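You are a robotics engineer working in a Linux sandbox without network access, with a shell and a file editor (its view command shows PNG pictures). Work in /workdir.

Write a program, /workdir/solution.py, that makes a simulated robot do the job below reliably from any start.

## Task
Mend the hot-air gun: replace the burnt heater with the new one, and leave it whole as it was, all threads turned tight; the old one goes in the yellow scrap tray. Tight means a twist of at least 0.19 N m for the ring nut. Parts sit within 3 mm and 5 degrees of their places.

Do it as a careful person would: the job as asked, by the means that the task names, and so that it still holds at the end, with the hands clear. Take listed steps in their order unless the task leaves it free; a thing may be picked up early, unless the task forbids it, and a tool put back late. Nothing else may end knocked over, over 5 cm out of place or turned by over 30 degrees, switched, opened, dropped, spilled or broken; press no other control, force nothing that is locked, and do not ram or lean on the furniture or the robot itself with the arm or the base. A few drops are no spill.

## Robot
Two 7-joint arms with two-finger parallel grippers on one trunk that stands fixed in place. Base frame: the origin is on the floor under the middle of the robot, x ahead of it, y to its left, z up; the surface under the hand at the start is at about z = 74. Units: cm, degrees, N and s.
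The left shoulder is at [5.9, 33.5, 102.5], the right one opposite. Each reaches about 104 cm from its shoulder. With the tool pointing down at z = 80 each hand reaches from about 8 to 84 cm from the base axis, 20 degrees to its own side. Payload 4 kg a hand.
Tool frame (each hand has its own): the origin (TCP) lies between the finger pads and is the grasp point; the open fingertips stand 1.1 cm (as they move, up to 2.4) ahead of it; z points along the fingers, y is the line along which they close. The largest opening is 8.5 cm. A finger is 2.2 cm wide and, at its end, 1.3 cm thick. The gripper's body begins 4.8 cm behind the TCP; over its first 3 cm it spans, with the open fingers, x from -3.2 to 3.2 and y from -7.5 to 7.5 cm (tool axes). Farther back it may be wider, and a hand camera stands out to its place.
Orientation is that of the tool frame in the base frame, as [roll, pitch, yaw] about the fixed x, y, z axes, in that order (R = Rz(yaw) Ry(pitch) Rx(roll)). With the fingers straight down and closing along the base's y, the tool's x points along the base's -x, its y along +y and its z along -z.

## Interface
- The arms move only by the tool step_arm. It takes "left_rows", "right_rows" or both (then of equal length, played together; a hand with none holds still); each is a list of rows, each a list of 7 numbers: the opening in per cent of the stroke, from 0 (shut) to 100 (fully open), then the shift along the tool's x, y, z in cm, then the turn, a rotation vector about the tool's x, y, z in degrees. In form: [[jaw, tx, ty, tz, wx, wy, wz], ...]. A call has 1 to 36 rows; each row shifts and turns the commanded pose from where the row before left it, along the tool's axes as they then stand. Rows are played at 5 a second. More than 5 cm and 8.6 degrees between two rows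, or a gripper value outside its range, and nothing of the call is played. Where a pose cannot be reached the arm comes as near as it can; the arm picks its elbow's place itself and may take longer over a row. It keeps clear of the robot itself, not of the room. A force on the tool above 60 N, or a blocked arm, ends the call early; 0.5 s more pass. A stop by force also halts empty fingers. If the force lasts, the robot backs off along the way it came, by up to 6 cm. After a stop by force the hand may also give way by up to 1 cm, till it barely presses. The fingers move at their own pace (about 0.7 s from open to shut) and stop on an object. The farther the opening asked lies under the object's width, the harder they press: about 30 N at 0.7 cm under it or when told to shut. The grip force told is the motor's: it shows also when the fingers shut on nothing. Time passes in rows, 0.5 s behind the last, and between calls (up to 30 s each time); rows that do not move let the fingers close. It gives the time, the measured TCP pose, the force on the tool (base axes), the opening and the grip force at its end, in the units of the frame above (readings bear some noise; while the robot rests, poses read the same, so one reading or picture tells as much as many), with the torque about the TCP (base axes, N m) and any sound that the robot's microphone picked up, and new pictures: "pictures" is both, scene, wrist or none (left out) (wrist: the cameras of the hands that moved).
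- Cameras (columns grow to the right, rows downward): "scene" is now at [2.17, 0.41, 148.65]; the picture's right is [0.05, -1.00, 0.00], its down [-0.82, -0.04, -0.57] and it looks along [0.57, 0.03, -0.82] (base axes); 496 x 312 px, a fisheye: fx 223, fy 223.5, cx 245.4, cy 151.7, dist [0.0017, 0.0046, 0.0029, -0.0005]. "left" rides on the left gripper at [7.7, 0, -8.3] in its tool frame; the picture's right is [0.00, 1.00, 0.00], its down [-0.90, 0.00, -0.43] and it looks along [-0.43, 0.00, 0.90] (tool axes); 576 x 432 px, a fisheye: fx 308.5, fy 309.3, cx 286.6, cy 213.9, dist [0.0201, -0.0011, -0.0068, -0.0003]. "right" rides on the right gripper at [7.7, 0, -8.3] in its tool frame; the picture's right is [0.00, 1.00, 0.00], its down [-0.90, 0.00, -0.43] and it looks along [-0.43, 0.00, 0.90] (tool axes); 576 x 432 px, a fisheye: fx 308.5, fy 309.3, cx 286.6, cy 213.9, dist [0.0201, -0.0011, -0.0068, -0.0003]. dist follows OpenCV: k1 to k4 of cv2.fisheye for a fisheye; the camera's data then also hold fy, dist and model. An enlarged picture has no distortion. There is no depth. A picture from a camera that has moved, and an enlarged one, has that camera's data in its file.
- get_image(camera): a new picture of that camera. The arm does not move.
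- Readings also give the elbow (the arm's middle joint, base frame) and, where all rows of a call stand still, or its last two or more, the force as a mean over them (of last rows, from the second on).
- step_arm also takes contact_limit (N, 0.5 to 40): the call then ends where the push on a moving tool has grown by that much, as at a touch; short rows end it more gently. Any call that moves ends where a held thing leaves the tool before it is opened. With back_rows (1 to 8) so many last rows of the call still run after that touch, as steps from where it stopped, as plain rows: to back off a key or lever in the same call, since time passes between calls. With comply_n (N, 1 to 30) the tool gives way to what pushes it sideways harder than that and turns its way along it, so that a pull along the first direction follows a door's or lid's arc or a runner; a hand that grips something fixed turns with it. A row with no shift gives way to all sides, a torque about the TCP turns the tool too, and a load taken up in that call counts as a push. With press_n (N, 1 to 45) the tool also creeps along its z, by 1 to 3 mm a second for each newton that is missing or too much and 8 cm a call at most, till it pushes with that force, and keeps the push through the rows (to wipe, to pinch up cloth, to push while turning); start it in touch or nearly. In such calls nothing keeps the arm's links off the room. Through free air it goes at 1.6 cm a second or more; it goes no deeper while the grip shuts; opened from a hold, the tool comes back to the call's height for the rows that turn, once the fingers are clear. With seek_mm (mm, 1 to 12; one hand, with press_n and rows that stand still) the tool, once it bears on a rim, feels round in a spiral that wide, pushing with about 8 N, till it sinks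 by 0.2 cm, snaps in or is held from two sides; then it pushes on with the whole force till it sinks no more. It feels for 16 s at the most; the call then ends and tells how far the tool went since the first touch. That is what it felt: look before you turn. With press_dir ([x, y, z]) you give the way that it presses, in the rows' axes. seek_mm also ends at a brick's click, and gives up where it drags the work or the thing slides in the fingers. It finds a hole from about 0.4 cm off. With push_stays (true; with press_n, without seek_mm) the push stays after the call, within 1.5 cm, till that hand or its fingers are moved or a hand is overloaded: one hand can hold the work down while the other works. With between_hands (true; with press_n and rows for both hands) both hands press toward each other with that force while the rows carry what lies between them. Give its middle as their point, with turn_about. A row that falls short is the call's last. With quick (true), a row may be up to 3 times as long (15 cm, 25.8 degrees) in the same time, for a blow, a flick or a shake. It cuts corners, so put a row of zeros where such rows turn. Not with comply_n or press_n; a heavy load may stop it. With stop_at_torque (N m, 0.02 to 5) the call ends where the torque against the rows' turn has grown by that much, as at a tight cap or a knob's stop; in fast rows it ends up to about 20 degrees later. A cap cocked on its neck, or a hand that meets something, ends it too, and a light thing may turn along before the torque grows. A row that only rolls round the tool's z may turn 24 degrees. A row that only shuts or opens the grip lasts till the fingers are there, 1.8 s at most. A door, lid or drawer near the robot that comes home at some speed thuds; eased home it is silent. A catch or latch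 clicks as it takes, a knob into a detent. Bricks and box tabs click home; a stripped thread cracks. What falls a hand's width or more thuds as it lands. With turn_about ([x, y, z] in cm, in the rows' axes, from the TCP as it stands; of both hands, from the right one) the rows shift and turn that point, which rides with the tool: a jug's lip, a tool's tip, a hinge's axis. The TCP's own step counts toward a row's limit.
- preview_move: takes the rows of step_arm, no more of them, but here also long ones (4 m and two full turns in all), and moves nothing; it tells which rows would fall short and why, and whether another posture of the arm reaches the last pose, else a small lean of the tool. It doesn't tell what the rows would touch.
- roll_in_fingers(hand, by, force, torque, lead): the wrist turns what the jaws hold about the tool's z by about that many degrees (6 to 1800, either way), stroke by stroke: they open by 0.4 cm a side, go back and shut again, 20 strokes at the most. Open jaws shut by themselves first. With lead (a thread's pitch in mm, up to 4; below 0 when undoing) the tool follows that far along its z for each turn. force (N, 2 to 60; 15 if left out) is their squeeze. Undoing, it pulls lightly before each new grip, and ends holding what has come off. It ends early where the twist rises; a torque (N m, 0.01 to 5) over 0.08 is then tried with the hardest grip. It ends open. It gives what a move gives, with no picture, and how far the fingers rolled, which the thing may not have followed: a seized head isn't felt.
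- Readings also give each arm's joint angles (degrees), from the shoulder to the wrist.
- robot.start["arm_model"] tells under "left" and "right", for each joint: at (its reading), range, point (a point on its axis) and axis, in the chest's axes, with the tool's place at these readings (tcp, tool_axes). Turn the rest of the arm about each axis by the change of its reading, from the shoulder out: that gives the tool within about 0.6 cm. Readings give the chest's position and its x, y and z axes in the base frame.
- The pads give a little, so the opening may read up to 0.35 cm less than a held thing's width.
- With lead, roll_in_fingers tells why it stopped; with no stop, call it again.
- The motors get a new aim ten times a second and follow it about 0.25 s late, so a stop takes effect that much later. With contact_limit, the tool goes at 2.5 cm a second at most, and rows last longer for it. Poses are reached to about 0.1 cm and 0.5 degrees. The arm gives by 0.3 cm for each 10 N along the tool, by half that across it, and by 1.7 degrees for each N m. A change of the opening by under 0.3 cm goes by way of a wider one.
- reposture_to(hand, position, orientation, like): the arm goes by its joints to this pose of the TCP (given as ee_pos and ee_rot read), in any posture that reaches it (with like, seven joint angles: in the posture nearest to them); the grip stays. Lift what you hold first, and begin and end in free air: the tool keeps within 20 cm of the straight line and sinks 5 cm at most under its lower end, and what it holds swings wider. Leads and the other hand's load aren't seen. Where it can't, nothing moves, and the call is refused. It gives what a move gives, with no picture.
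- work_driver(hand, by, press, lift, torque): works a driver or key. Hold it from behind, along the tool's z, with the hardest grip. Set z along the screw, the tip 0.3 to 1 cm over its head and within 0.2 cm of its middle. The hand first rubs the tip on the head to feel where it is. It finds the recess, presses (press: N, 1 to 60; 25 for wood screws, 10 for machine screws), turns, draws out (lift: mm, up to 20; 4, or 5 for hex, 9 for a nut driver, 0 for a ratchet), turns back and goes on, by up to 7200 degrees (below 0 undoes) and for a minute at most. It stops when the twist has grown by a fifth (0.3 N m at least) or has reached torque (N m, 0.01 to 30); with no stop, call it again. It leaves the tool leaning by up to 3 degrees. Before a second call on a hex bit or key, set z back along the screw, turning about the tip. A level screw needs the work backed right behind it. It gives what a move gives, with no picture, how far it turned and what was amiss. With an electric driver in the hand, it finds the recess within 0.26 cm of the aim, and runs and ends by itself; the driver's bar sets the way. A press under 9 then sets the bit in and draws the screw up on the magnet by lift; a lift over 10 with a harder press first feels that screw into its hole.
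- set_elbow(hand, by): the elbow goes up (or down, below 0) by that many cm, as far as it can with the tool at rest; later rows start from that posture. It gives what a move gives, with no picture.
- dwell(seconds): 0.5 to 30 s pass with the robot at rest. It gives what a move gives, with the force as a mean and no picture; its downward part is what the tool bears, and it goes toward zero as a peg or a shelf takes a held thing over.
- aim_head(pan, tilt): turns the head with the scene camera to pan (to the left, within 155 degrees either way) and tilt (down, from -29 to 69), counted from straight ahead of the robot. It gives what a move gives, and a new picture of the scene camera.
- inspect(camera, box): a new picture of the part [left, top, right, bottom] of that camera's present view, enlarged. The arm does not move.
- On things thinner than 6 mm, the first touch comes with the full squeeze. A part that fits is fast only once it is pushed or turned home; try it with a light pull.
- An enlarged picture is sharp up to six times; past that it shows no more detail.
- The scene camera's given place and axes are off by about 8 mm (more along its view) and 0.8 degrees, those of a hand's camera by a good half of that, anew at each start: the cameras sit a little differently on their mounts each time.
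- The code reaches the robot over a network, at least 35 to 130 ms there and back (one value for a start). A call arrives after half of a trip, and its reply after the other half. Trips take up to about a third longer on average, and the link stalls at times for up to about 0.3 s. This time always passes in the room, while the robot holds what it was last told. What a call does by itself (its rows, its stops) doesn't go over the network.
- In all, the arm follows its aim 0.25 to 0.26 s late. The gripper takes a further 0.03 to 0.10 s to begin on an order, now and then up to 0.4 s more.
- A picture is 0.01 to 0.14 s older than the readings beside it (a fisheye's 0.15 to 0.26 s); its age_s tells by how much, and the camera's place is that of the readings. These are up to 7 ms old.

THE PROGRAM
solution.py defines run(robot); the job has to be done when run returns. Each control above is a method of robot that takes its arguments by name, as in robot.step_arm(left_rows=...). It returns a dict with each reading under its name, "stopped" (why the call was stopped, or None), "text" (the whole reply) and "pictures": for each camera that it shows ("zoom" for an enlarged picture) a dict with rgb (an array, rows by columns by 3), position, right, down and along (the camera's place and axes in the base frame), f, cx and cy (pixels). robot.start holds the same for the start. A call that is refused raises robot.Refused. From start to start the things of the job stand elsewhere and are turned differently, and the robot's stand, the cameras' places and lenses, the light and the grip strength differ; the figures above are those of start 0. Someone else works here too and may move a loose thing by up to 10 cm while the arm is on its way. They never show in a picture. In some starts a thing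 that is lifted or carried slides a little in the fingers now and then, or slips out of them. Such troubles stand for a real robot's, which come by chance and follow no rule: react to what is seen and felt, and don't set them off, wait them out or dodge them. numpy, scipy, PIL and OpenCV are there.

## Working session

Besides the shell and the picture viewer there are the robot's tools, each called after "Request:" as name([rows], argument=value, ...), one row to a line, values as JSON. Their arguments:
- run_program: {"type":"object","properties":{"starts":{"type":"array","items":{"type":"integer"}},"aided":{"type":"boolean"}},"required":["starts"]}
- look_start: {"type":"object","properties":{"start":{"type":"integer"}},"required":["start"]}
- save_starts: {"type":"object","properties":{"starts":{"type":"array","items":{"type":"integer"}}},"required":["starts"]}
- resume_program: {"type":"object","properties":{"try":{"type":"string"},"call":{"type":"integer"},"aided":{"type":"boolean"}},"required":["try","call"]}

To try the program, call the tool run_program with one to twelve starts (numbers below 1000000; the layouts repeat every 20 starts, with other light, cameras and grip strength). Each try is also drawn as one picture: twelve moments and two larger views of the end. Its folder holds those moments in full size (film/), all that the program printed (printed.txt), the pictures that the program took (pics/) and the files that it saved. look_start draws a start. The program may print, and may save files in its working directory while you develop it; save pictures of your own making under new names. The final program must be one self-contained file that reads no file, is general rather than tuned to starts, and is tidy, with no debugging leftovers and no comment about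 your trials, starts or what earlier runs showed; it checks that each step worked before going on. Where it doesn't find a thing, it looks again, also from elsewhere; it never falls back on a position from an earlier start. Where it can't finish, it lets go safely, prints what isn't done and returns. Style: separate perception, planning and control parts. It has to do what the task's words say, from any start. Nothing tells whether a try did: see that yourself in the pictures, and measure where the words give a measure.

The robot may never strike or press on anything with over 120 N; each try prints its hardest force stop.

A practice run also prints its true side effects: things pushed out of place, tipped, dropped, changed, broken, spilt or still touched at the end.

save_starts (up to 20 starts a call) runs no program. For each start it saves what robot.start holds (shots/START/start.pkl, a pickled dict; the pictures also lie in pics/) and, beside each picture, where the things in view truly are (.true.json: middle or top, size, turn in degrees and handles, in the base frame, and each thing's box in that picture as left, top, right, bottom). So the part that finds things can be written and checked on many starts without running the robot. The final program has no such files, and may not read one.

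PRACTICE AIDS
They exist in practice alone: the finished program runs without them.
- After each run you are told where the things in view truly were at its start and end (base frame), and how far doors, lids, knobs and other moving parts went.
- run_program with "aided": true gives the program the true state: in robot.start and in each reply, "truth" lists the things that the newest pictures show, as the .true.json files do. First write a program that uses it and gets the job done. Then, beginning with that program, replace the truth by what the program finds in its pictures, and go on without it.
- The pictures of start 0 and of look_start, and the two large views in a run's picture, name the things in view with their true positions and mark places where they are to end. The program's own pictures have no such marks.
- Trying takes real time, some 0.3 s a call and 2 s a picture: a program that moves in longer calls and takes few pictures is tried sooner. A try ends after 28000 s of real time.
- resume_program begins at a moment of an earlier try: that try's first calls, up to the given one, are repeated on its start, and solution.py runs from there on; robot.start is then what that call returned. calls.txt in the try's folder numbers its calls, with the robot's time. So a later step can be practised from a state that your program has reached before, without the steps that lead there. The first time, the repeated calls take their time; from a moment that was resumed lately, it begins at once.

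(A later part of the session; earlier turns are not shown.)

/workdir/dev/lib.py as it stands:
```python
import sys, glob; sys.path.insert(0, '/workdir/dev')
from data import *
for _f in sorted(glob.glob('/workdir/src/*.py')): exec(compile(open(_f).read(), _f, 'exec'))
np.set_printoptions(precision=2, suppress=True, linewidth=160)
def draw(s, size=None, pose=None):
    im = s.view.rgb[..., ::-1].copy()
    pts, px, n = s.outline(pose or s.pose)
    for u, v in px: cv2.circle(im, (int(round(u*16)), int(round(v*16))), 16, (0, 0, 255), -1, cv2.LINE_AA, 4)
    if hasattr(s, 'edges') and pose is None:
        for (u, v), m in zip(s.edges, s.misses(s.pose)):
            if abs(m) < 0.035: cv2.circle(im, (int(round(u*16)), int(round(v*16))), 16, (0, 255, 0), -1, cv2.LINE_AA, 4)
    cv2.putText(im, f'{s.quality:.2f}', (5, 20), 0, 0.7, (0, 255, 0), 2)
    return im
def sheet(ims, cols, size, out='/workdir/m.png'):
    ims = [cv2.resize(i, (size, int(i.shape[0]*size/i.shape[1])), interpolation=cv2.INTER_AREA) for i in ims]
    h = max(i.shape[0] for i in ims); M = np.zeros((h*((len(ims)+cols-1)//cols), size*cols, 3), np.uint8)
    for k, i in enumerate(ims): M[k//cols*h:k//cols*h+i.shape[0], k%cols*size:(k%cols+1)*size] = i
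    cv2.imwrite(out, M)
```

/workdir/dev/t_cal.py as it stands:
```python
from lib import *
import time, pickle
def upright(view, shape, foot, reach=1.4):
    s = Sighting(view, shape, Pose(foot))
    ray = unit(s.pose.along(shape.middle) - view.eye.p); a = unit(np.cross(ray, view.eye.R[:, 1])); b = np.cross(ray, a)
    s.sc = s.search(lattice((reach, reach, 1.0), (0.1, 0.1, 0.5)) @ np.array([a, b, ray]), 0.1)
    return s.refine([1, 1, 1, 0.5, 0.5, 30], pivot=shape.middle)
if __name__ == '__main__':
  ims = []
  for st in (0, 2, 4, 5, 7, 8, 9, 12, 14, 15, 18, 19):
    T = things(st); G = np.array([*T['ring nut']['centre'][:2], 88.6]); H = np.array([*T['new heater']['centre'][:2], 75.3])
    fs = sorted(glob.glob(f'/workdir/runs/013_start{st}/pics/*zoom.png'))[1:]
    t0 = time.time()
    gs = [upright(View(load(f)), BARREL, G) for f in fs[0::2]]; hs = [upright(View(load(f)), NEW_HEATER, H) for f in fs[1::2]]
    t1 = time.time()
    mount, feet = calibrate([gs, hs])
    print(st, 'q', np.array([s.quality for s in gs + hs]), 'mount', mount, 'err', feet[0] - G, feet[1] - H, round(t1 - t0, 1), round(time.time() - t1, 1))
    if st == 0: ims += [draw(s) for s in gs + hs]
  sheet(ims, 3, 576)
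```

```bash
cd /workdir && cat src/30_vision.py
```

```text
# ======================================================================================
# Perception: cameras and edge fitting
# ======================================================================================
class View:
    """A picture and its camera. mount (shift, turn; in the camera's axes) corrects the camera's given place."""

    def __init__(self, picture, mount=np.zeros(6)):
        self.picture, self.rgb = picture, picture.get("rgb")
        axes = np.array([picture["right"], picture["down"], picture["along"]], float).T
        self.given = Pose(picture["position"], Rotation.from_matrix(axes).as_matrix())
        self.eye = self.given @ Pose(mount[:3], turn(mount[3:]))
        self.focal = np.array([picture["f"], picture.get("fy", picture["f"])], float)
        self.centre = np.array([picture["cx"], picture["cy"]], float)
        self.bend = np.array(picture["dist"], float) if picture.get("model") == "fisheye" else None

    def project(self, points):
        q = self.eye.inward(points)
        if self.bend is None:
            return q[..., :2] / np.maximum(q[..., 2:], 1e-3) * self.focal + self.centre
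        off_axis = np.hypot(q[..., 0], q[..., 1]) + 1e-12
        angle = np.arctan2(off_axis, q[..., 2])
        bent = angle * np.polyval([*self.bend[::-1], 1], np.minimum(angle, 1.6) ** 2)
        return q[..., :2] * (bent / off_axis)[..., None] * self.focal + self.centre

    def cast(self, pixels, height):
        """Where the rays through these pixels meet the level plane at that height."""
        q = (np.asarray(pixels, float) - self.centre) / self.focal
        depth = np.ones(q.shape[:-1])
        if self.bend is not None:
            bent = np.hypot(q[..., 0], q[..., 1]) + 1e-12
            angle = bent
            for _ in range(4):
                angle = bent / np.polyval([*self.bend[::-1], 1], angle ** 2)
            q, depth = q * (np.sin(angle) / bent)[..., None], np.cos(angle)
        rays = np.concatenate([q, depth[..., None]], -1) @ self.eye.R.T
        return self.eye.p + rays * ((height - self.eye.p[2]) / np.minimum(rays[..., 2:], -1e-3))

    def scale(self, point):
        """Pixels for each cm at that point."""
        ray = unit(point - self.eye.p)
        across = unit(np.cross(ray, self.eye.R[:, 1]))
        return float(np.linalg.norm(self.project(point + 0.1 * across) - self.project(point)) / 0.1)

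    def shows(self, pixels, margin=2):
        return np.all((pixels > margin) & (pixels < np.array(self.rgb.shape[1::-1]) - 1 - margin), -1)


def sample(image, pixels):
    """The image's values at these pixels, zero outside it."""
    grid = np.asarray(pixels, np.float32).reshape(-1, pixels.shape[-2], 2)
    values = cv2.remap(image, grid, None, cv2.INTER_LINEAR, borderMode=cv2.BORDER_CONSTANT)
    return values.reshape(pixels.shape[:-1] + image.shape[2:])


def edge_field(image, blur, faint):
    """For each pixel the edge's strength times the cosine and the sine of twice its direction.

    With faint, the strength levels off at 1 for steps well over that contrast.
    """
    smooth = cv2.GaussianBlur(image, (0, 0), max(blur, 0.5))
    gain = max(blur, 0.8) * 2.5 / 8
    gx, gy = (cv2.Sobel(smooth, cv2.CV_32F, *order) * gain for order in ((1, 0), (0, 1)))
    xx, yy, xy = (gx * gx).sum(2), (gy * gy).sum(2), (gx * gy).sum(2)
    field = np.dstack([xx - yy, 2 * xy])
    return field / (xx + yy + faint ** 2)[..., None] if faint else field


def doubled(normals):
    return np.stack([normals[..., 0] ** 2 - normals[..., 1] ** 2, 2 * normals[..., 0] * normals[..., 1]], -1)


def balanced(normals):
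    """Doubled normals, weighted so that every direction counts alike and a mere straight line scores low."""
    twice = doubled(normals)
    weights = 1 / (3 + np.exp(8 * (twice @ twice.T - 1)).sum(1))
    return twice * (weights / (weights.sum() + 0.3))[:, None]


def lattice(reach, step):
    """Offsets on a grid of three dimensions."""
    ticks = [np.arange(-int(r / s + 0.5), int(r / s + 0.5) + 1) * s for r, s in zip(reach, step)]
    return np.stack(np.meshgrid(*ticks, indexing="ij"), -1).reshape(-1, 3)


def nudged(pose, change, pivot, axes=np.eye(3)):
    """The pose shifted by change[:3] and turned by change[3:] about its point at height pivot, in those axes."""
    R = turn(axes @ change[3:6]) @ pose.R
    return Pose(pose.along(pivot) + axes @ change[:3] - pivot * R[:, 2], R)


def coaxial(pose, other):
    """The pose, brought onto the other's foot and axis without a spin."""
    return Pose(other.p, turn(np.degrees(np.cross(pose.R[:, 2], other.R[:, 2]))) @ pose.R)


def behind_hand(points, eye, tool, gap):
    """Which of the points the fingers and the palm hide from the eye."""
    middles, halves = (boxes[:5] for boxes in hand_boxes(gap))
    rays = tool.inward(points[:, None] + unit(eye - points)[:, None] * np.linspace(0.4, 9, 18)[:, None])
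    return (np.abs(rays[:, :, None] - middles) < halves - 0.05).all(3).any((1, 2))


class Sighting:
    """One shape, matched to the edges in one view. hand: the pose and opening of a hand that may hide some of it."""

    def __init__(self, view, shape, pose, image=None, hand=None):
        self.view, self.shape, self.pose, self.hand = view, shape, pose, hand
        self.image = np.log(view.rgb.astype(np.float32) + 12) if image is None else image
        self.scale = view.scale(pose.along(shape.middle))
        self.quality = 0.0

    def outline(self, pose, marks=True):
        """The shape's edge points, their pixels and the edges' normals in the picture."""
        points, tangents = self.shape.outline(pose.inward(self.view.eye.p), marks)
        if self.hand:
            shown = ~behind_hand(pose.outward(points), self.view.eye.p, *self.hand)
            points, tangents = points[shown], tangents[shown]
        pixels = self.view.project(pose.outward(points))
        course = unit(self.view.project(pose.outward(points + 0.01 * tangents)) - pixels)
        return points, pixels, course[:, ::-1] * [1, -1]

    def search(self, offsets, step, turns=(np.zeros(3),), pivot=0.0):
        """Moves the pose to the offset, turn and spin at which the outline lies best on edges."""
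        field = edge_field(self.image, 0.7 * step * self.scale, 0.06)

        def scores(pose, shifts, marks=True):
            points, _, normals = self.outline(pose, marks)
            if not len(points):
                return np.zeros(len(shifts))
            pixels = self.view.project(pose.outward(points) + shifts[:, None])
            return (sample(field, pixels) * balanced(normals)).sum((1, 2))

        trials = []
        for change in turns:
            pose = nudged(self.pose, np.r_[0, 0, 0, change], pivot)
            batches = np.array_split(offsets, 1 + len(offsets) // 2000)
            score = np.concatenate([scores(pose, batch, marks=False) for batch in batches])
            best = offsets[np.argsort(-score)[:150]]
            for spin in self.shape.spins:
                spun = Pose(pose.p, pose.R @ turn([0, 0, spin]))
                score = scores(spun, best)
                trials.append((score.max(), spun.shifted(best[score.argmax()])))
        score, self.pose = max(trials, key=lambda trial: trial[0])
        return score

    def match(self, field, reach):
        """Pairs each point of the outline with the best edge across it within reach."""
        points, pixels, normals = self.outline(self.pose)
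        self.expected = max(len(points), 1)
        steps = np.linspace(-1, 1, 21) * max(reach * self.scale, 2.0)
        probes = pixels[:, None] + normals[:, None] * steps[:, None]
        values = sample(field, probes) if len(points) else np.zeros((0, 21, 2))
        across = (values * doubled(normals)[:, None]).sum(2)
        strength = np.sqrt(np.maximum(across, 0))
        left, here, right = strength[:, :-2], strength[:, 1:-1], strength[:, 2:]
        aligned = across[:, 1:-1] > 0.6 * np.linalg.norm(values[:, 1:-1], axis=2)
        merit = np.where((here >= left) & (here > right) & aligned & (here > 0.035), np.sqrt(here), 0)
        merit = merit * (1 - 0.6 * (steps[1:-1] / steps[-1]) ** 2)
        row, best = np.arange(len(points)), merit.argmax(1)
        a, b, c = left[row, best], here[row, best], right[row, best]
        offset = steps[best + 1] + (steps[1] - steps[0]) * 0.5 * (a - c) / np.minimum(a - 2 * b + c, -1e-6)
        keep = (merit[row, best] > 0) & self.view.shows(pixels, 3)
        self.points, self.normals = points[keep], normals[keep]
        self.edges = (pixels + normals * offset[:, None])[keep]

    def misses(self, pose, view=None):
        """How far, in cm, the matched edges lie from the outline at that pose."""
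        pixels = (view or self.view).project(pose.outward(self.points))
        return ((pixels - self.edges) * self.normals).sum(1) / self.scale

    def refine(self, spread, axes=np.eye(3), pivot=0.0, prior=None, grain=0.02):
        """Fits the pose to the edges. spread: how far it may stray from the prior (three shifts, three turns)."""
        self.bounds = (prior or self.pose, np.asarray(spread, float), axes, pivot)
        grain = max(grain, 0.4 / self.scale)
        field = edge_field(self.image, grain * self.scale, 0)
        for reach in (8, 5, 3, 3):
            self.match(field, reach * grain)
            if len(self.points) < 12:
                return self
            self.pose = solve(self.misses, self.pose, grain * reach / 3, *self.bounds)
        self.quality = float((np.abs(self.misses(self.pose)) < 1.6 * grain).sum() / self.expected)
        return self


def softened(misses):
    """Residuals whose squares give Cauchy's loss, so that stray edges count little."""
    return 0.5 * np.sign(misses) * np.sqrt(np.log1p(misses ** 2))


def solve(misses, start, grain, prior, spread, axes, pivot):
    """The pose near start with the least misses."""
    lean = np.degrees(np.cross(prior.R[:, 2], start.R[:, 2]))
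    strayed = np.r_[(start.along(pivot) - prior.along(pivot)) @ axes, lean @ axes]

    def errors(change):
        return np.r_[softened(misses(nudged(start, change, pivot, axes)) / grain), (strayed + change) / spread]

    return nudged(start, least_squares(errors, np.zeros(6), max_nfev=12).x, pivot, axes)


def fuse(first, second):
    """The one pose that suits the edges of both sightings of a thing."""
    def misses(pose):
        return np.concatenate([s.misses(coaxial(s.pose, pose)) for s in (first, second)])

    pose = first.pose
    for grain in (0.4, 0.12, 0.04):
        pose = solve(misses, pose, grain, *first.bounds)
    return pose


def calibrate(sightings, foot, slack):
    """Finds a camera's true mount from its sightings of an upright thing that stands within slack of that foot.

    Gives the mount and the thing's foot.
    """
    def errors(x):
        misses = [s.misses(coaxial(s.pose, Pose(x[6:])), View(s.view.picture, x[:6])) for s in sightings]
        return np.r_[x[:3] / 0.6, x[3:6] / 0.8, (x[6:] - foot) / slack, softened(np.concatenate(misses) / grain)]

    x = np.r_[np.zeros(6), foot]
    for grain in (0.5, 0.1, 0.03):
        x = least_squares(errors, x, max_nfev=20).x
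    return x[:6], x[6:]


def sweep(view, shape, centre, reach, count=4, tile=5.0, step=0.16):
    """The likeliest places of an upright shape whose foot is level with centre and within reach of it."""
    probe = Sighting(view, shape, Pose(centre))
    offsets = lattice((tile / 2, tile / 2, 0), (step, step, 1))
    fields, found = {}, []
    for middle in centre + lattice((reach, reach, 0), (tile, tile, 1)):
        top = middle + shape.height * UP
        if not view.shows(view.project(top), -10) or view.eye.inward(top)[2] < 3:
            continue
        level = int(round(2 * np.log2(max(0.6 * step * view.scale(top), 0.5))))
        if level not in fields:
            fields[level] = edge_field(probe.image, 2 ** (level / 2), 0.06)
        points, _, normals = probe.outline(Pose(middle), marks=False)
        pixels = view.project(points + middle + offsets[:, None])
        score = (sample(fields[level], pixels) * balanced(normals)).sum((1, 2))
        found.append((score.max(), middle + offsets[score.argmax()]))
    places = []
    for _, place in sorted(found, key=lambda pair: -pair[0]):
        if len(places) < count and all(np.linalg.norm(place - other) > 1.5 for other in places):
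            places.append(place)
    return places
```

```bash
cd /workdir && sed -n 1,150p runs/033_start74/log.txt | cut -c1-200; cat src/35_scene.py | sed -n 1,244p
```

```text
[4 3]   see steel barrel at [53.45 -7.4  89.87] lean 0.8 q 0.84 off [-1.03  0.11  1.17]
[5 12] posture [ 48.49  -3.43 113.87] [ 30.  38. -36.  40.  28. 105. 112.] [ 28.54  20.41 135.62]
[8 13]   see steel barrel at [53.45 -7.14 88.64] lean 0.2 q 0.92 off [-0.    0.26 -1.23]
[11 17]   see steel barrel at [52.9  -7.31 88.58] lean 0.1 q 0.87 off [-0.55 -0.17 -0.05]
[14 20]   see steel barrel at [52.88 -7.76 88.56] lean 0.0 q 0.91 off [-0.29 -0.53 -0.05]
[17 25]   see steel barrel at [52.99 -7.4  88.4 ] lean 0.3 q 0.93 off [-0.08  0.   -0.2 ]
[19 28]   see steel barrel at [52.96 -7.57 88.39] lean 0.5 q 0.91 off [-0.09 -0.17 -0.15]
[20 28] nut_height -0.8
[21 28]   ribs [-1.25  0.18 -4.5 ]
[21 28]   tray (array([62.36, -8.39, 74.94]), 101, 0.52) None
[21 28]   tray (array([62.76, -8.21, 74.99]), 100, 1.0) None
[21 28] survey mount [-0.25 -0.1  -0.1   0.33 -0.17 -0.02] neck [53.24 -7.53 88.64] head [ 0.21 -0.03  0.58 -0.65 -0.11  0.38] leaflet (np.float64(22.1), 173) usual 88 swing (58, 108) spots 545 76
[23 41]   see steel barrel at [53.25 -7.72 88.63] lean 0.7 q 0.95 off [ 0.01 -0.18 -0.01]
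[24 41]     fused steel barrel at [53.26 -7.58 88.69] lean 0.4 q2 0.82 by [0.   0.14 0.06]
[74 199] twist 0.01
[77 204] undo_nut  [53.51 -0.09 92.01] [88. 20. -0.] q [-31.  75. -68.  97. -13.  29. 101.] elbow [ 40.  55. 114.]
[79 205]   see steel barrel at [53.28 -7.71 88.57] lean 0.7 q 0.95 off [ 0.03 -0.13 -0.12]
[80 205]     fused steel barrel at [53.29 -7.58 88.64] lean 0.4 q2 0.85 by [0.   0.13 0.07]
[82 211] take  [53.19 -7.73 93.3 ] [88. 20. -0.] q [-21.  73. -69.  95. -16.  23.  99.] elbow [ 43.  48. 115.]
[83 211]   ribs [-0.05  0.03  0.  ]
[85 212]   ribs [-0.03  0.03  0.  ]
[87 214]    hood_is_down True
[89 216]    hood_is_down True
[91 217]   held steel barrel at [53.08 -7.48 97.63] lean 0.6 q 0.93 grip [-0.19 -0.03 -0.15] slid [-0.07 -0.05  0.01]
[92 217]     fused steel barrel at [53.08 -7.48 97.74] lean 1.0 q2 0.74 by [-0.    0.    0.11]
[94 223]   held steel barrel at [54.68  2.76 78.97] lean 0.4 q 0.91 grip [-0.19 -0.03 -0.16] slid [-0.1  -0.01  0.04]
[96 227]    !step_arm row 9 contact [54.69, 2.8, 79.58] [-0.4, -0.3, 0.7] 2.66
[97 228] lower -0.08
[100 230]   see steel barrel at [54.68  2.8  74.88] lean 0.7 q 0.93 off [-0.07 -0.16  0.03]
[100 230] park  [55.    9.45 82.15] [88. 20.  0.] q [-39.  85. -63.  92.  -6.  39. 109.] elbow [ 38.  60. 107.]
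[102 233]   see mica hood at [53.34 -7.61 88.54] lean 0.3 q 0.96 off [ 0.05 -0.03 -0.09]
[103 233]     fused mica hood at [53.34 -7.49 88.66] lean 0.3 q2 0.85 by [-0.    0.12  0.12]
[105 239] take  [53.3  -7.63 93.01] [88. 20.  0.] q [-22.  75. -70.  95. -13.  23.  97.] elbow [ 43.  49. 114.]
[107 241]   held mica hood at [53.32 -7.55 95.76] lean 0.4 q 0.90 grip [-0.19 -0.03 -0.05] slid [-0.18 -0.06  0.11]
[108 241]     fused mica hood at [53.31 -7.44 95.97] lean 0.4 q2 0.84 by [-0.01  0.11  0.21]
[110 249]   held mica hood at [62.26  4.44 77.97] lean 0.9 q 0.78 grip [-0.21 -0.03 -0.21] slid [-0.16 -0.01  0.06]
[112 252]    !step_arm row 8 contact [61.98, 4.15, 79.31] [0.3, -0.7, 1.1] 2.1
[113 253] lower -0.14
[116 256]   see mica hood at [61.87  4.25 74.85] lean 0.3 q 0.98 off [-0.13 -0.17  0.06]
[116 256] park  [62.18 10.62 81.86] [88. 21.  1.] q [-34.  86. -62.  74.  -6.  51. 106.] elbow [ 41.  57. 106.]
[118 259]   see new heater at [53.29 -7.58 86.83] lean 0.3 q 1.00 off [-0.05 -0.08 -0.01]
[119 259]     fused new heater at [53.29 -7.51 86.87] lean 0.2 q2 0.94 by [0.   0.07 0.04]
[121 265] take  [53.44 -6.71 93.14] [88. 20.  0.] q [-23.  74. -70.  95. -12.  24.  97.] elbow [ 43.  49. 114.]
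[123 266]   held new heater at [53.29 -7.66 90.17] lean 0.4 q 0.89 grip [-0.11 -0.04  0.93] slid [-0.13 -0.07  0.11]
[124 266]     fused new heater at [53.3  -7.54 90.31] lean 0.3 q2 0.87 by [0.01 0.12 0.15]
[127 273]   held new heater at [61.87 -6.55 87.73] lean 50.2 q 0.85 grip [-0.1  -0.03  0.92] slid [-0.09  0.02  0.16]
[128 273]   tray (array([62.79, -8.73, 74.91]), 101, 0.62) None
[130 282]    !step_arm row 10 contact [63.51, -11.11, 80.47] [0.0, -0.3, 0.5] 1.67
[131 282] lower 0.83
[134 286]    tray_is_filled True
[134 286] discard  [ 63.58 -11.04  94.52] [100.  70.  10.] q [ 24.  65. -25.  23.   2.  87.  44.] elbow [ 41.  18. 121.]
[136 289]   ribs [-0.04 -0.02  0.  ]
[137 289]   see hot-air gun handle at [53.24 -7.67 88.56] lean 0.2 q 0.80 off [-0.05 -0.16 -0.07]
[138 289]     fused hot-air gun handle at [53.23 -7.58 88.67] lean 0.7 q2 0.70 by [-0.01  0.08  0.1 ]
[140 292]   see new heater at [45.26  4.42 75.36] lean 0.3 q 0.98 off [-0.06 -0.04  0.03]
[142 297] take  [45.19  4.48 81.3 ] [88. 20. -0.] q [-40.  87. -63. 112.  -6.  19. 112.] elbow [ 37.  61. 105.]
[144 298]   held new heater at [45.31  4.34 78.31] lean 0.9 q 0.89 grip [-0.03 -0.03  0.04] slid [-0.1  -0.1   0.04]
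[146 301]   held new heater at [53.34 -7.86 91.1 ] lean 0.9 q 0.91 grip [-0.04 -0.04  0.06] slid [-0.01 -0.    0.01]
[147 301]     fused new heater at [53.36 -7.75 91.25] lean 1.0 q2 0.82 by [0.02 0.11 0.15]
[148 301]   ribs [0.01 0.06 0.  ]
[150 306]    !step_arm row 9 contact [53.15, -7.54, 92.78] [1.6, 0.2, 0.2] 1.63
[151 306] lower 0.03
[154 310]   see new heater at [53.23 -7.52 86.89] lean 0.3 q 0.94 off [-0.06 -0.03  0.02]
[155 310]     fused new heater at [53.23 -7.51 86.9 ] lean 0.4 q2 0.77 by [0.01 0.02 0.  ]
[155 310] fit  [53.34 -0.99 95.25] [88. 20. -0.] q [-30.  71. -70.  97. -14.  30.  98.] elbow [ 40.  54. 117.]
[157 313]   see mica hood at [61.91  4.24 74.89] lean 0.3 q 0.98 off [ 0.03 -0.01  0.04]
[159 319] take  [61.87  3.98 79.22] [88. 20.  0.] q [-28.  90. -63.  74.  -6.  44. 107.] elbow [ 43.  53. 103.]
[161 320]   held mica hood at [61.73  4.54 77.75] lean 0.3 q 0.75 grip [-0.23 -0.02 -0.42] slid [-0.21 -0.04 -0.15]
[163 324]   held mica hood at [52.99 -7.74 97.25] lean 0.3 q 0.84 grip [-0.23 -0.02 -0.41] slid [-0.01 -0.    0.01]
[164 324]     fused mica hood at [53.   -7.67 97.5 ] lean 0.6 q2 0.82 by [0.   0.08 0.25]
[165 324]   ribs [ 0.   -0.02  0.  ]
[167 331]    !step_arm row 19 contact [53.09, -8.01, 92.9] [0.5, 0.6, 1.3] 2.1
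[168 332] lower 0.04
[171 335]   see mica hood at [53.12 -7.66 88.5 ] lean 0.3 q 0.97 off [-0.03 -0.2  -0.18]
[172 335]     fused mica hood at [53.13 -7.54 88.65] lean 0.2 q2 0.79 by [0.   0.13 0.15]
[172 335] fit  [53.33 -1.57 95.3 ] [88. 20. -0.] q [-30.  72. -71.  97. -12.  29.  96.] elbow [ 40.  54. 116.]
[174 338]   see steel barrel at [54.68  2.85 74.91] lean 0.7 q 0.93 off [-0.01  0.05  0.02]
[176 344] take  [54.74  2.68 79.41] [88. 20.  0.] q [-32.  90. -64.  91.  -3.  31. 107.] elbow [ 41.  56. 103.]
[178 345]   held steel barrel at [54.76  2.68 77.86] lean 0.6 q 0.90 grip [-0.06 -0.03 -0.34] slid [-0.07 -0.05 -0.1 ]
[180 349]   held steel barrel at [52.94 -7.59 98.37] lean 0.6 q 0.89 grip [-0.06 -0.03 -0.33] slid [-0.01 -0.    0.  ]
[181 349]     fused steel barrel at [52.94 -7.59 98.47] lean 1.0 q2 0.70 by [-0.   -0.01  0.09]
[182 349]   ribs [0.12 0.01 0.  ]
[184 354]    !step_arm row 8 contact [53.15, -7.96, 98.95] [0.5, 0.1, 0.3] 2.65
[185 354] lower 5.86
[187 356]   held steel barrel at [53.18 -7.49 96.77] lean 0.5 q 0.88 grip [-0.06 -0.03 -0.33] slid [-0.09 -0.    0.03]
[188 356]     fused steel barrel at [53.18 -7.49 96.83] lean 0.3 q2 0.77 by [0.   0.   0.07]
[189 356]   ribs [0.11 0.01 0.  ]
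[191 360]    !step_arm row 8 contact [53.13, -7.9, 98.95] [-0.2, 0.3, 1.2] 2.65
[192 360] lower 5.84
[194 362]   held steel barrel at [52.97 -7.65 96.93] lean 0.5 q 0.89 grip [-0.06 -0.03 -0.33] slid [-0.06 -0.    0.03]
[195 362]     fused steel barrel at [52.97 -7.65 97.01] lean 0.2 q2 0.71 by [-0.    0.01  0.08]
[196 362]   ribs [0.12 0.01 0.  ]
[198 365]    !step_arm row 7 contact [52.93, -7.92, 99.31] [0.0, -0.6, 0.1] 2.65
[199 366] lower 6.23
[201 367]   held steel barrel at [52.89 -7.77 96.76] lean 0.5 q 0.89 grip [-0.06 -0.03 -0.34] slid [-0.07  0.    0.03]
[202 367]     fused steel barrel at [52.88 -7.76 96.83] lean 0.2 q2 0.73 by [-0.    0.    0.07]
[203 367]   ribs [0.12 0.   0.  ]
[205 371]    !step_arm row 8 contact [53.08, -7.95, 98.95] [0.2, 0.6, 0.1] 2.65
[206 372] lower 5.85
[208 373]   held steel barrel at [53.1  -7.65 96.7 ] lean 0.5 q 0.90 grip [-0.06 -0.03 -0.33] slid [-0.06 -0.    0.03]
[209 373]     fused steel barrel at [53.1  -7.64 96.8 ] lean 0.1 q2 0.72 by [-0.   0.   0.1]
[210 373]   ribs [0.11 0.01 0.  ]
[212 377]    !step_arm row 8 contact [53.07, -8.01, 98.99] [0.6, 0.2, 1.4] 2.65
[213 378] lower 5.92
[215 379]   held steel barrel at [53.03 -7.6  96.75] lean 0.5 q 0.89 grip [-0.06 -0.03 -0.34] slid [-0.09 -0.    0.04]
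[216 379]     fused steel barrel at [53.03 -7.6  96.85] lean 0.2 q2 0.72 by [ 0.  -0.   0.1]
[217 379]   ribs [0.11 0.01 0.  ]
[219 383]    !step_arm row 8 contact [53.22, -7.81, 98.98] [0.7, -0.2, 0.3] 2.65
[220 384] lower 5.91
[222 385]   held steel barrel at [53.2  -7.36 96.63] lean 0.5 q 0.89 grip [-0.06 -0.03 -0.34] slid [-0.09 -0.    0.03]
[223 385]     fused steel barrel at [53.2  -7.36 96.7 ] lean 0.3 q2 0.71 by [-0.    0.    0.07]
[224 385]   ribs [0.11 0.01 0.  ]
[226 389]    !step_arm row 8 contact [53.05, -8.05, 99.01] [0.2, 0.8, 0.1] 2.65
[227 390] lower 5.88
[229 392]   held steel barrel at [52.84 -7.72 96.64] lean 0.5 q 0.89 grip [-0.06 -0.03 -0.34] slid [-0.07  0.    0.02]
[230 392]     fused steel barrel at [52.84 -7.73 96.74] lean 0.1 q2 0.72 by [-0.   -0.01  0.1 ]
[231 392]   ribs [ 0.11 -0.    0.  ]
[233 395]    !step_arm row 7 contact [53.2, -8.14, 99.28] [-0.2, 0.2, 0.1] 2.65
[234 396] lower 6.21
[236 397]   held steel barrel at [53.24 -7.72 96.71] lean 0.5 q 0.89 grip [-0.06 -0.03 -0.34] slid [-0.09 -0.    0.03]
[237 397]     fused steel barrel at [53.24 -7.72 96.79] lean 0.2 q2 0.72 by [0.   0.   0.08]
[238 397]   ribs [ 0.11 -0.01  0.  ]
[240 401]    !step_arm row 8 contact [53.21, -7.93, 98.97] [-1.0, -0.3, 0.0] 2.65
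[241 402] lower 5.88
[243 403]   held steel barrel at [53.05 -7.58 96.87] lean 0.5 q 0.91 grip [-0.06 -0.03 -0.34] slid [-0.07  0.    0.03]
[244 403]     fused steel barrel at [53.06 -7.57 96.96] lean 0.2 q2 0.71 by [0.   0.01 0.09]
[245 403]   ribs [0.12 0.   0.  ]
[247 407]    !step_arm row 7 contact [52.9, -7.73, 99.32] [0.1, -1.0, 0.7] 2.65
[248 408] lower 6.24
[249 409] Traceback (most recent call last):
[   File "solution.py", line 2009, in h
[     try: g()
[          ~^^
[   File "solution.py", line 1920, in <lambda>
[     ("put the barrel back", lambda: self.install(BARREL_SET)),
[                                     ~~~~~~~~~~~~^^^^^^^^^^^^
[   File "solution.py", line 1875, in install
[     self.fit()
[     ~~~~~~~~^^
[   File "solution.py", line 1975, in g
[     r = f(self, *a, **k); after(self, r, *a, **k); return r
[   File "solution.py", line 1583, in fit
[     raise Failure(f"the {part.name} doesn't go into its place")
[ <run_path>.Failure: the barrel doesn't go into its place
[ 
Stopped: the barrel doesn't go into its place. Not done: put the barrel back; turn the ring nut tight.
[249 409]    can_stand True
[251 415]   held steel barrel at [54.49  3.13 79.11] lean 0.5 q 0.87 grip [-0.06 -0.03 -0.34] slid [-0.08  0.    0.04]
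[253 419]    !step_arm row 9 contact [54.65, 2.58, 79.39] [0.4, -0.5, 0.6] 2.65
[254 419] lower -0.09


# ======================================================================================
# Perception: the things on the bench
# ======================================================================================
GOOD_FIT = 0.55     # the share of an outline that has to lie on edges
SURE_FIT = 0.62     # the same where nothing tells beforehand that the thing is there
CLEAR_FIT = 0.76    # a fit that leaves no doubt, so that a search ends


def sight_lattice(view, point, reach, depth, step):
    """Offsets within reach across the line of sight to the point, and within depth along it."""
    ray = unit(point - view.eye.p)
    across = unit(np.cross(ray, view.eye.R[:, 1]))
    return lattice((reach, reach, depth), (step, step, 0.6)) @ np.array([across, np.cross(ray, across), ray])


def sight_upright(view, shape, foot, reach, depth=0.5, step=0.1):
    """Fits an upright shape whose foot is near that place."""
    sighting = Sighting(view, shape, Pose(foot))
    sighting.search(sight_lattice(view, foot + shape.middle * UP, reach, depth, step), step)
    return sighting.refine([1, 1, 1, 0.7, 0.7, 30], pivot=shape.middle)


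def sight_perched(view, shape, foot, rise):
    """Fits a shape that stands, upright or aslant, with its foot between that place and so much over it."""
    across = unit(np.cross(foot - view.eye.p, UP))
    offsets = lattice((0.7, 0, rise / 2 + 0.5), (0.14, 1, 0.14)) @ np.array([across, np.cross(UP, across), UP])
    leans = [lean for lean in lattice((35, 35, 0), (7, 7, 1)) if np.linalg.norm(lean) < 38]
    sighting = Sighting(view, shape, Pose(foot + rise / 2 * UP))
    sighting.search(offsets, 0.14, leans)
    return sighting.refine([0.7, 0.7, 1, 6, 6, 30], grain=0.03)


def lying(shape, middle, heading):
    """The pose of a shape that lies level with its middle there and its top toward that heading."""
    R = turn([0, 0, heading]) @ turn([0, 90, 0])
    return Pose(middle - shape.middle * R[:, 2], R)


def end_for_end(shape, pose):
    return pose.turned(180 * pose.R[:, 0], pose.along(shape.middle))


def sight_lying(view, shape, pose, reach, depth, hand=None):
    """Fits a shape that lies about there, level or propped on something."""
    middle, side = pose.along(shape.middle), unit(np.cross(UP, pose.R[:, 2]))
    turns = [swing * UP + tilt * side for swing in (-6, 0, 6) for tilt in range(-24, 25, 8)]
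    sighting = Sighting(view, shape, pose, hand=hand)
    sighting.search(sight_lattice(view, middle, reach, depth, 0.14), 0.14, turns, shape.middle)
    return sighting.refine([1, 1, 1, 8, 8, 1], sighting.pose.R, shape.middle, grain=0.04)


def find_lying(view, shape, spot):
    """Fits a shape that lies somewhere round that spot, whichever way it points."""
    rough = Sighting(view, shape, lying(shape, spot, 0))
    rough.search(lattice((3.6, 3.6, 0), (0.2, 0.2, 1)), 0.2, [heading * UP for heading in range(0, 360, 8)], shape.middle)
    ends = [rough.pose, end_for_end(shape, rough.pose)]
    return max((sight_lying(view, shape, pose, 1.2, 1.2) for pose in ends), key=lambda sighting: sighting.quality)


def is_pale(sighting):
    """Whether the thing is lighter than what lies round it, as the new heater is and the burnt one isn't."""
    axis = np.linspace(sighting.pose.along(0.5), sighting.pose.along(sighting.shape.height - 0.5), 30)
    return np.median(sample(sighting.image, sighting.view.project(axis)).mean(1)) > np.median(sighting.image.mean(2))


def shows_holes(view, shape, pose):
    """Whether the end that is taken for the top has the six holes in it."""
    height, pitch, _ = shape.holes
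    angles = np.arange(0, 360, 5)
    circles = lattice((0.15, 0.15, 0), (0.05, 0.05, 1))[:, None] + [pitch * towards(a) + height * UP for a in angles]
    light = sample(np.log(view.rgb.mean(2, dtype=np.float32) + 12), view.project(pose.outward(circles)))
    return np.abs(light @ np.exp(6j * np.radians(angles))).max() / len(angles) > 0.07


class GroundMap:
    """A view redrawn as seen from straight above, true for one height."""
    cell = 0.25

    def __init__(self, view, centre, reach=34.0):
        ticks = np.arange(-reach, reach, self.cell)
        self.corner = np.asarray(centre[:2]) - reach
        self.points = centre + np.stack([*np.meshgrid(ticks, ticks), np.zeros((len(ticks),) * 2)], -1)
        pixels = view.project(self.points)
        self.seen = view.shows(pixels)
        self.colour = sample(np.log(cv2.GaussianBlur(view.rgb.astype(np.float32), (0, 0), 1) + 12), pixels)
        self.distance = np.linalg.norm(self.points - centre, axis=2)

    def against_middle(self):
        """How much lighter each cell is than the ground round the middle, and how far its tint differs."""
        difference = self.colour - np.median(self.colour[self.seen & (self.distance > 6) & (self.distance < 13)], 0)
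        light = difference.mean(2)
        return light, np.linalg.norm(difference - light[..., None], axis=2)

    def cleaned(self, mask, close, clear):
        """The mask with gaps up to close cm filled and specks up to clear cm taken out."""
        mask = (mask & self.seen).astype(np.uint8)
        for operation, size in ((cv2.MORPH_CLOSE, close), (cv2.MORPH_OPEN, clear)):
            kernel = cv2.getStructuringElement(cv2.MORPH_ELLIPSE, (2 * int(size / self.cell / 2) + 1,) * 2)
            mask = cv2.morphologyEx(mask, operation, kernel)
        return mask

    def patches(self, mask, least):
        """The corner points of the hull of each patch of at least that many cm2, the largest first."""
        contours = cv2.findContours(mask, cv2.RETR_EXTERNAL, cv2.CHAIN_APPROX_SIMPLE)[0]
        contours = sorted((c for c in contours if cv2.contourArea(c) * self.cell ** 2 > least), key=cv2.contourArea)
        return [(cv2.convexHull(c)[:, 0] * self.cell + self.corner).astype(np.float32) for c in contours[::-1]]


def find_changes(view, earlier, centre, count=12):
    """Spots, level with centre, at which the bench looks other than in the earlier view; the plainest first."""
    now, then = (GroundMap(v, centre, reach=60) for v in (view, earlier))
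    seen, near = now.seen & then.seen, np.ones((3, 3))
    colour = now.colour - np.median((now.colour - then.colour)[seen], 0)
    change = np.maximum(np.maximum(colour - cv2.dilate(then.colour, near), cv2.erode(then.colour, near) - colour), 0)
    change = cv2.GaussianBlur(np.minimum(np.linalg.norm(change, axis=2), 0.8) * seen, (0, 0), 1 / now.cell)
    spots = []
    while len(spots) < count and change.max() > 0.08:
        spots.append(now.points[np.unravel_index(change.argmax(), change.shape)])
        change[np.linalg.norm(now.points - spots[-1], axis=2) < 4] = 0
    return spots


def is_new(sighting, view, earlier):
    """Whether the sighted thing is one that the view shows and the earlier view doesn't."""
    axis = np.linspace(sighting.pose.along(0.5), sighting.pose.along(sighting.shape.height - 0.5), 30)
    colours = []
    for v in (view, earlier):
        image = np.log(cv2.GaussianBlur(v.rgb.astype(np.float32), (0, 0), 1.5) + 12)
        colours.append(sample(image, v.project(axis)) - np.median(image, (0, 1)))
    return np.median(np.linalg.norm(colours[0] - colours[1], axis=1)) > 0.22


def find_mat(views, centre):
    """The corners of the mat round the gun's foot, or None."""
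    groups = []
    for view in views:
        ground = GroundMap(view, centre)
        light, tint = ground.against_middle()
        pieces = ground.patches(ground.cleaned((tint < 0.1) & (np.abs(light) < 0.3), 0.5, 1.5), 60)
        groups.append([piece for piece in pieces if cv2.pointPolygonTest(piece, tuple(map(float, centre[:2])), True) > -8])
    boxes = [cv2.minAreaRect(np.concatenate(pieces)) for pieces in groups + [sum(groups, [])] if pieces]
    misfits = [np.abs(np.sort(box[1]) - MAT_SIZE).max() for box in boxes]
    return cv2.boxPoints(boxes[np.argmin(misfits)]) if boxes and min(misfits) < 4 else None


def find_leaflet(view, centre):
    """The foot line of the white leaflet behind the gun, as a pose whose x axis points away from it; or None."""
    ground = GroundMap(view, centre)
    light, tint = ground.against_middle()
    white = (tint < 0.25) & (light > 0.3) & (ground.points[..., 0] > centre[0] + 8)
    pieces = ground.patches(ground.cleaned(ground.cleaned(white, 0.5, 0.6), 3.0, 2.0), 25)
    if not pieces:
        return None
    corners = cv2.approxPolyDP(cv2.convexHull(np.concatenate(pieces)), 1.0, True)[:, 0] @ np.eye(2, 3) + centre[2] * UP
    sides = np.roll(corners, -1, 0) - corners
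    outward = unit(np.cross(sides, UP))
    outward *= np.sign(((corners - corners.mean(0)) * outward).sum(1))[:, None]
    facing = (outward[:, 0] < -0.75) & (((centre - corners) * outward).sum(1) > 10)
    best = np.argmax(np.linalg.norm(sides, axis=1) * facing)
    return Pose(corners[best], turn([0, 0, bearing(outward[best])])) if facing[best] else None


def is_bare(view, spot):
    """Whether the table shows round that spot with nothing on it."""
    ground = GroundMap(view, spot, reach=3.5)
    darkest, lightest = np.percentile(ground.colour, [3, 97], axis=(0, 1))
    return bool(ground.seen.all() and (lightest - darkest).max() < 0.35)


def yellowness(rgb):
    """How yellow each pixel is, from 0 (wood, mat, metal) to 1 (the tray)."""
    red, green, blue = np.moveaxis(np.log(cv2.GaussianBlur(rgb.astype(np.float32), (0, 0), 0.7) + 12), -1, 0)
    return np.clip((green - blue - np.maximum(red - green, 0.15) - 0.3) / 0.35, 0, 1)


def find_tray(view, centre):
    """The tray's sighting, or None. centre lies on the mat."""
    yellow = yellowness(view.rgb)
    ground = GroundMap(view, centre + (TRAY.height - 0.5) * UP)
    mask = ground.cleaned(sample(yellow, view.project(ground.points)) > 0.5, 1.5, 1.0)
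    best = None
    for patch in ground.patches(mask, 10)[:3]:
        guess = Pose([*cv2.minAreaRect(patch)[0], centre[2]])
        sighting = Sighting(view, TRAY, guess, image=np.dstack([yellow, yellow]))
        sighting.search(lattice((4.5, 4.5, 0), (0.3, 0.3, 1)), 0.45, turns=[UP * a for a in range(0, 180, 5)])
        sighting.refine([1, 1, 0.1, 0.5, 0.5, 30], grain=0.1)
        if best is None or sighting.quality > best.quality:
            best = sighting
    return best if best and best.quality > 0.45 else None


def tray_is_filled(view, tray):
    """Whether something of a heater's size lies on the tray's yellow floor."""
    floor = lattice((*(TRAY.half - 1.0), 0), (0.25, 0.25, 1)) + (TRAY.floor + 0.8) * UP
    pixels = view.project(tray.outward(floor))
    covered = view.shows(pixels) & (sample(yellowness(view.rgb), pixels) < 0.3)
    return covered.sum() * 0.25 ** 2 > 4


def grip_height(held):
    """How far over its foot the fingers hold a part, given its pose in tool axes."""
    return held.inverse().p[2]


def sight_held(view, tool, part, held):
    """Fits a part between the fingers. It can slide along the pads and turn about the line in which they close."""
    best = None
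    for slide, reach, swing in ((0, 0.4, 0), (0, 2.0, 36), (3.5, 2.0, 18)):
        pivot = grip_height(held) + slide
        if slide and pivot > part.shape.height - 1:
            break
        sighting = Sighting(view, part.shape, tool @ held @ Pose(-slide * UP), hand=(tool, part.width))
        offsets = lattice((reach, 0.1, reach), (0.1, 0.1, 0.1)) @ tool.R.T
        sighting.search(offsets, 0.1, turns=[a * tool.R[:, 1] for a in range(-swing, swing + 1, 6)], pivot=pivot)
        sighting.refine([1, 0.1, 1, 0.5, 6, 0.5], axes=tool.R, pivot=pivot)
        if best is None or sighting.quality > best.quality:
            best = sighting
        if best.quality > 0.7:
            break
    return best


def hood_is_down(view, neck):
    """Whether the golden hood shows just over the neck's grey top, and not the dark heater."""
    facing = bearing(view.eye.p - neck)
    wall = [neck + towards(facing + a) + h * UP for a in (-20, 0, 20) for h in (0.4, 0.7, 1.0)]
    top = [neck + 1.35 * towards(facing + a) for a in range(-60, 61, 15)]
    colours = sample(np.log(view.rgb.astype(np.float32) + 12), view.project(np.array([wall, top])))
    warmth = np.median(colours[..., 1] - colours[..., 2], axis=1)
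    return warmth[0] - warmth[1] > 0.4


def find_ribs(view, expected):
    """The point, level with the expected one, at which the handle's blue ribs show in an enlarged picture; or None."""
    scale = view.scale(expected)
    colour = np.log(cv2.GaussianBlur(view.rgb.astype(np.float32), (0, 0), 0.17 * scale) + 12)
    blueness = colour[..., 2] - colour[..., 0]
    blue = blueness > np.percentile(blueness, 92) + 0.4
    _, _, stats, middles = cv2.connectedComponentsWithStats(blue.astype(np.uint8))
    areas = stats[:, cv2.CC_STAT_AREA] / scale ** 2
    points = view.cast(middles[(areas > 2) & (areas < 10)], expected[2])
    return min(points, key=lambda point: np.linalg.norm(point - expected), default=None)
```

```bash
cd /workdir && for d in runs/033_start* runs/026_start*; do echo -n "$d: "; grep -E "^\[[0-9 ]+\] (lower|fit|discard|park)" $d/log.txt | awk '{ if ($3=="lower") printf "%s ", $4; else printf "%s| ", $3 }'; echo; done; cat dev/exp_cycle.py; cat dev/t_tray.py | head -60
```

```text
runs/033_start74: -0.08 park| -0.14 park| 0.83 discard| 0.03 fit| 0.04 fit| 5.86 5.84 6.23 5.85 5.92 5.91 5.88 6.21 5.88 6.24 -0.09 park| 
runs/033_start75: -0.09 park| -0.15 park| 0.66 discard| -0.1 fit| -0.07 fit| -0.12 fit| 
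runs/033_start76: -0.06 park| -0.1 park| 0.76 discard| -0.04 fit| -0.07 fit| -0.06 fit| 
runs/033_start77: 0.09 park| 0.05 park| 0.72 discard| 0.05 fit| 0.11 fit| 6.3 0.08 fit| 
runs/033_start78: -0.06 park| -0.12 park| 0.65 discard| -0.06 fit| -0.03 fit| -0.04 fit| 
runs/033_start79: -0.03 park| -0.07 park| 0.68 discard| -0.16 fit| -0.16 fit| 0.72 -0.13 fit| 
runs/033_start80: -0.07 park| -0.14 park| 0.62 discard| -0.06 fit| -0.01 fit| 0.01 fit| 
runs/033_start81: -0.08 park| -0.16 park| 0.54 discard| -0.03 fit| 0.01 fit| 0.02 fit| 
runs/033_start82: -0.05 park| -0.15 park| 0.78 discard| -0.05 fit| 0.01 fit| -0.02 fit| 
runs/033_start83: -0.07 park| -0.1 park| 0.65 discard| -0.03 fit| -0.01 fit| -0.05 fit| 
runs/033_start84: 0.0 park| -0.06 park| 0.57 discard| 0.01 fit| 0.09 fit| -0.0 fit| 
runs/033_start85: 0.06 park| -0.03 park| 0.6 discard| 0.02 fit| 0.03 fit| 0.01 fit| 
runs/026_start61: 0.05 park| -0.03 park| 0.7 discard| 0.05 fit| 0.12 fit| 0.05 fit| 
runs/026_start62: -0.0 park| -0.08 park| 0.64 discard| 0.01 fit| -0.01 fit| -0.0 fit| 
runs/026_start63: -0.09 park| -0.15 park| 0.48 discard| -0.17 fit| 
runs/026_start64: -0.1 park| -0.17 park| 0.67 discard| -0.03 fit| -0.04 fit| -0.11 fit| 
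runs/026_start65: 0.02 park| 0.01 park| 0.72 discard| 0.07 fit| 0.11 fit| 5.93 5.9 0.03 fit| 
runs/026_start66: -0.04 park| -0.07 park| 0.68 discard| 0.13 fit| -0.0 fit| 0.0 fit| 
runs/026_start67: -0.0 park| -0.07 park| 0.92 discard| 0.03 fit| 0.0 fit| -0.02 fit| 
runs/026_start68: 0.06 park| 0.03 park| 0.76 discard| 0.12 fit| 0.14 fit| 0.13 fit| 
runs/026_start69: -0.05 park| -0.06 park| 0.73 discard| -0.12 fit| -0.07 fit| -0.09 fit| 
runs/026_start70: -0.06 park| -0.14 park| 0.69 discard| -0.05 fit| 0.0 fit| -0.05 fit| 
runs/026_start71: -0.0 park| -0.1 park| 0.63 discard| 0.13 fit| 0.12 fit| 1.01 0.09 fit| 
runs/026_start72: 3.96 

# ---- experiment: parts are let fall again and again, aslant, and recovered
def _topple(job, part):
    hand, b = job.hand, job.bench
    gun = b.in_gun(part)
    job.take(part); job.lift(part.engage + part.skirt + 1.2 if gun else 3)
    spot, az = plan_parking(b, job.reach, part, job.usual)
    for _ in range(50):
        foot = b.centre + _RNG.uniform(0.5, 1.1) * (spot - b.centre) + _RNG.normal(0, 2.5, 3) * FLAT + _RNG.uniform(5, 15) * UP
        goal = placing(job.held, foot, az); goal = goal.turned(_RNG.uniform(8, 15) * towards(_RNG.uniform(0, 360)), goal.p)
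        if b.room(goal, part.width + 1, b.balls(), part.balls(job.held)) > 1 and job.reach.ease(goal) > 3: break
    job.travel(goal)
    hand.set_gap(part.width + 2); hand.play([hand.aim] * 3); hand.set_gap(part.width - 0.8)
    _log('PROVOKED', part.name, hand.pose.p); job.feel_hold()
def _exp(robot):
    global _RNG
    _RNG = np.random.default_rng(int(abs(np.sum(robot.start['pictures']['left']['position']) * 1e4)))
    job = Job(robot); job.survey(); job.carry_out(job.remove_barrel)
    for part in [MICA_HOOD] * 2 + [NEW_ELEMENT] * 2 + [BARREL_SET] * 2 + [OLD_ELEMENT]:
        once = [1]
        job.carry_out(lambda: once and once.pop() and _topple(job, part))
        print('ok', part.name[0], end=' | ')
    job.carry_out(job.remove_heater); print('done')
_run = _exp
from lib import *
import time
from t_cal import upright
ims = []
for st in (0, 2, 4, 5, 7, 8, 9, 12, 14, 15, 18, 19):
    T = things(st); G = np.array([*T['ring nut']['centre'][:2], 74.9]); t = T['scrap yellow']
    d = f'/workdir/runs/013_start{st}/pics/'
    fs = sorted(glob.glob(d + '*zoom.png'))[1:]
    mount, _ = calibrate([[upright(View(load(f)), BARREL, G + 13.7 * UP) for f in fs[0::2]]])
    out = []
    for f in sorted(glob.glob(d + '*left.png'))[1:]:
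        v = View(load(f), mount); t0 = time.time()
        s = find_tray(v, G); mat, papers = find_mat_and_paper(v, G)
        out.append(f"{s and (np.round(s.quality,2), s.pose.p - [*t['top'][:2], 74.9], round((bearing(s.pose.R[:,0]) - t['yaw'] + 90) % 180 - 90, 1))} mat {mat is not None and np.r_[mat.min(0), mat.max(0)] - np.r_[G[:2], G[:2]]} {time.time()-t0:.1f}".replace('np.float64', '').replace('array', ''))
        if '004' in f:
            im = draw(s) if s else v.rgb[..., ::-1].copy()
            im[yellowness(v.rgb) > 0.5, 0] = 200
            for poly in [mat] + papers:
                if poly is None: continue
                P = np.concatenate([np.linspace(a, b, 10) for a, b in zip(poly, np.roll(poly, -1, 0))])
                cv2.polylines(im, [v.project(np.c_[P, 0 * P[:, 0] + 74.9]).astype(np.int32)], True, (0, 255, 0), 1)
            ims.append(im)
    print(st, ' | '.join(out))
sheet(ims, 4, 440)
```

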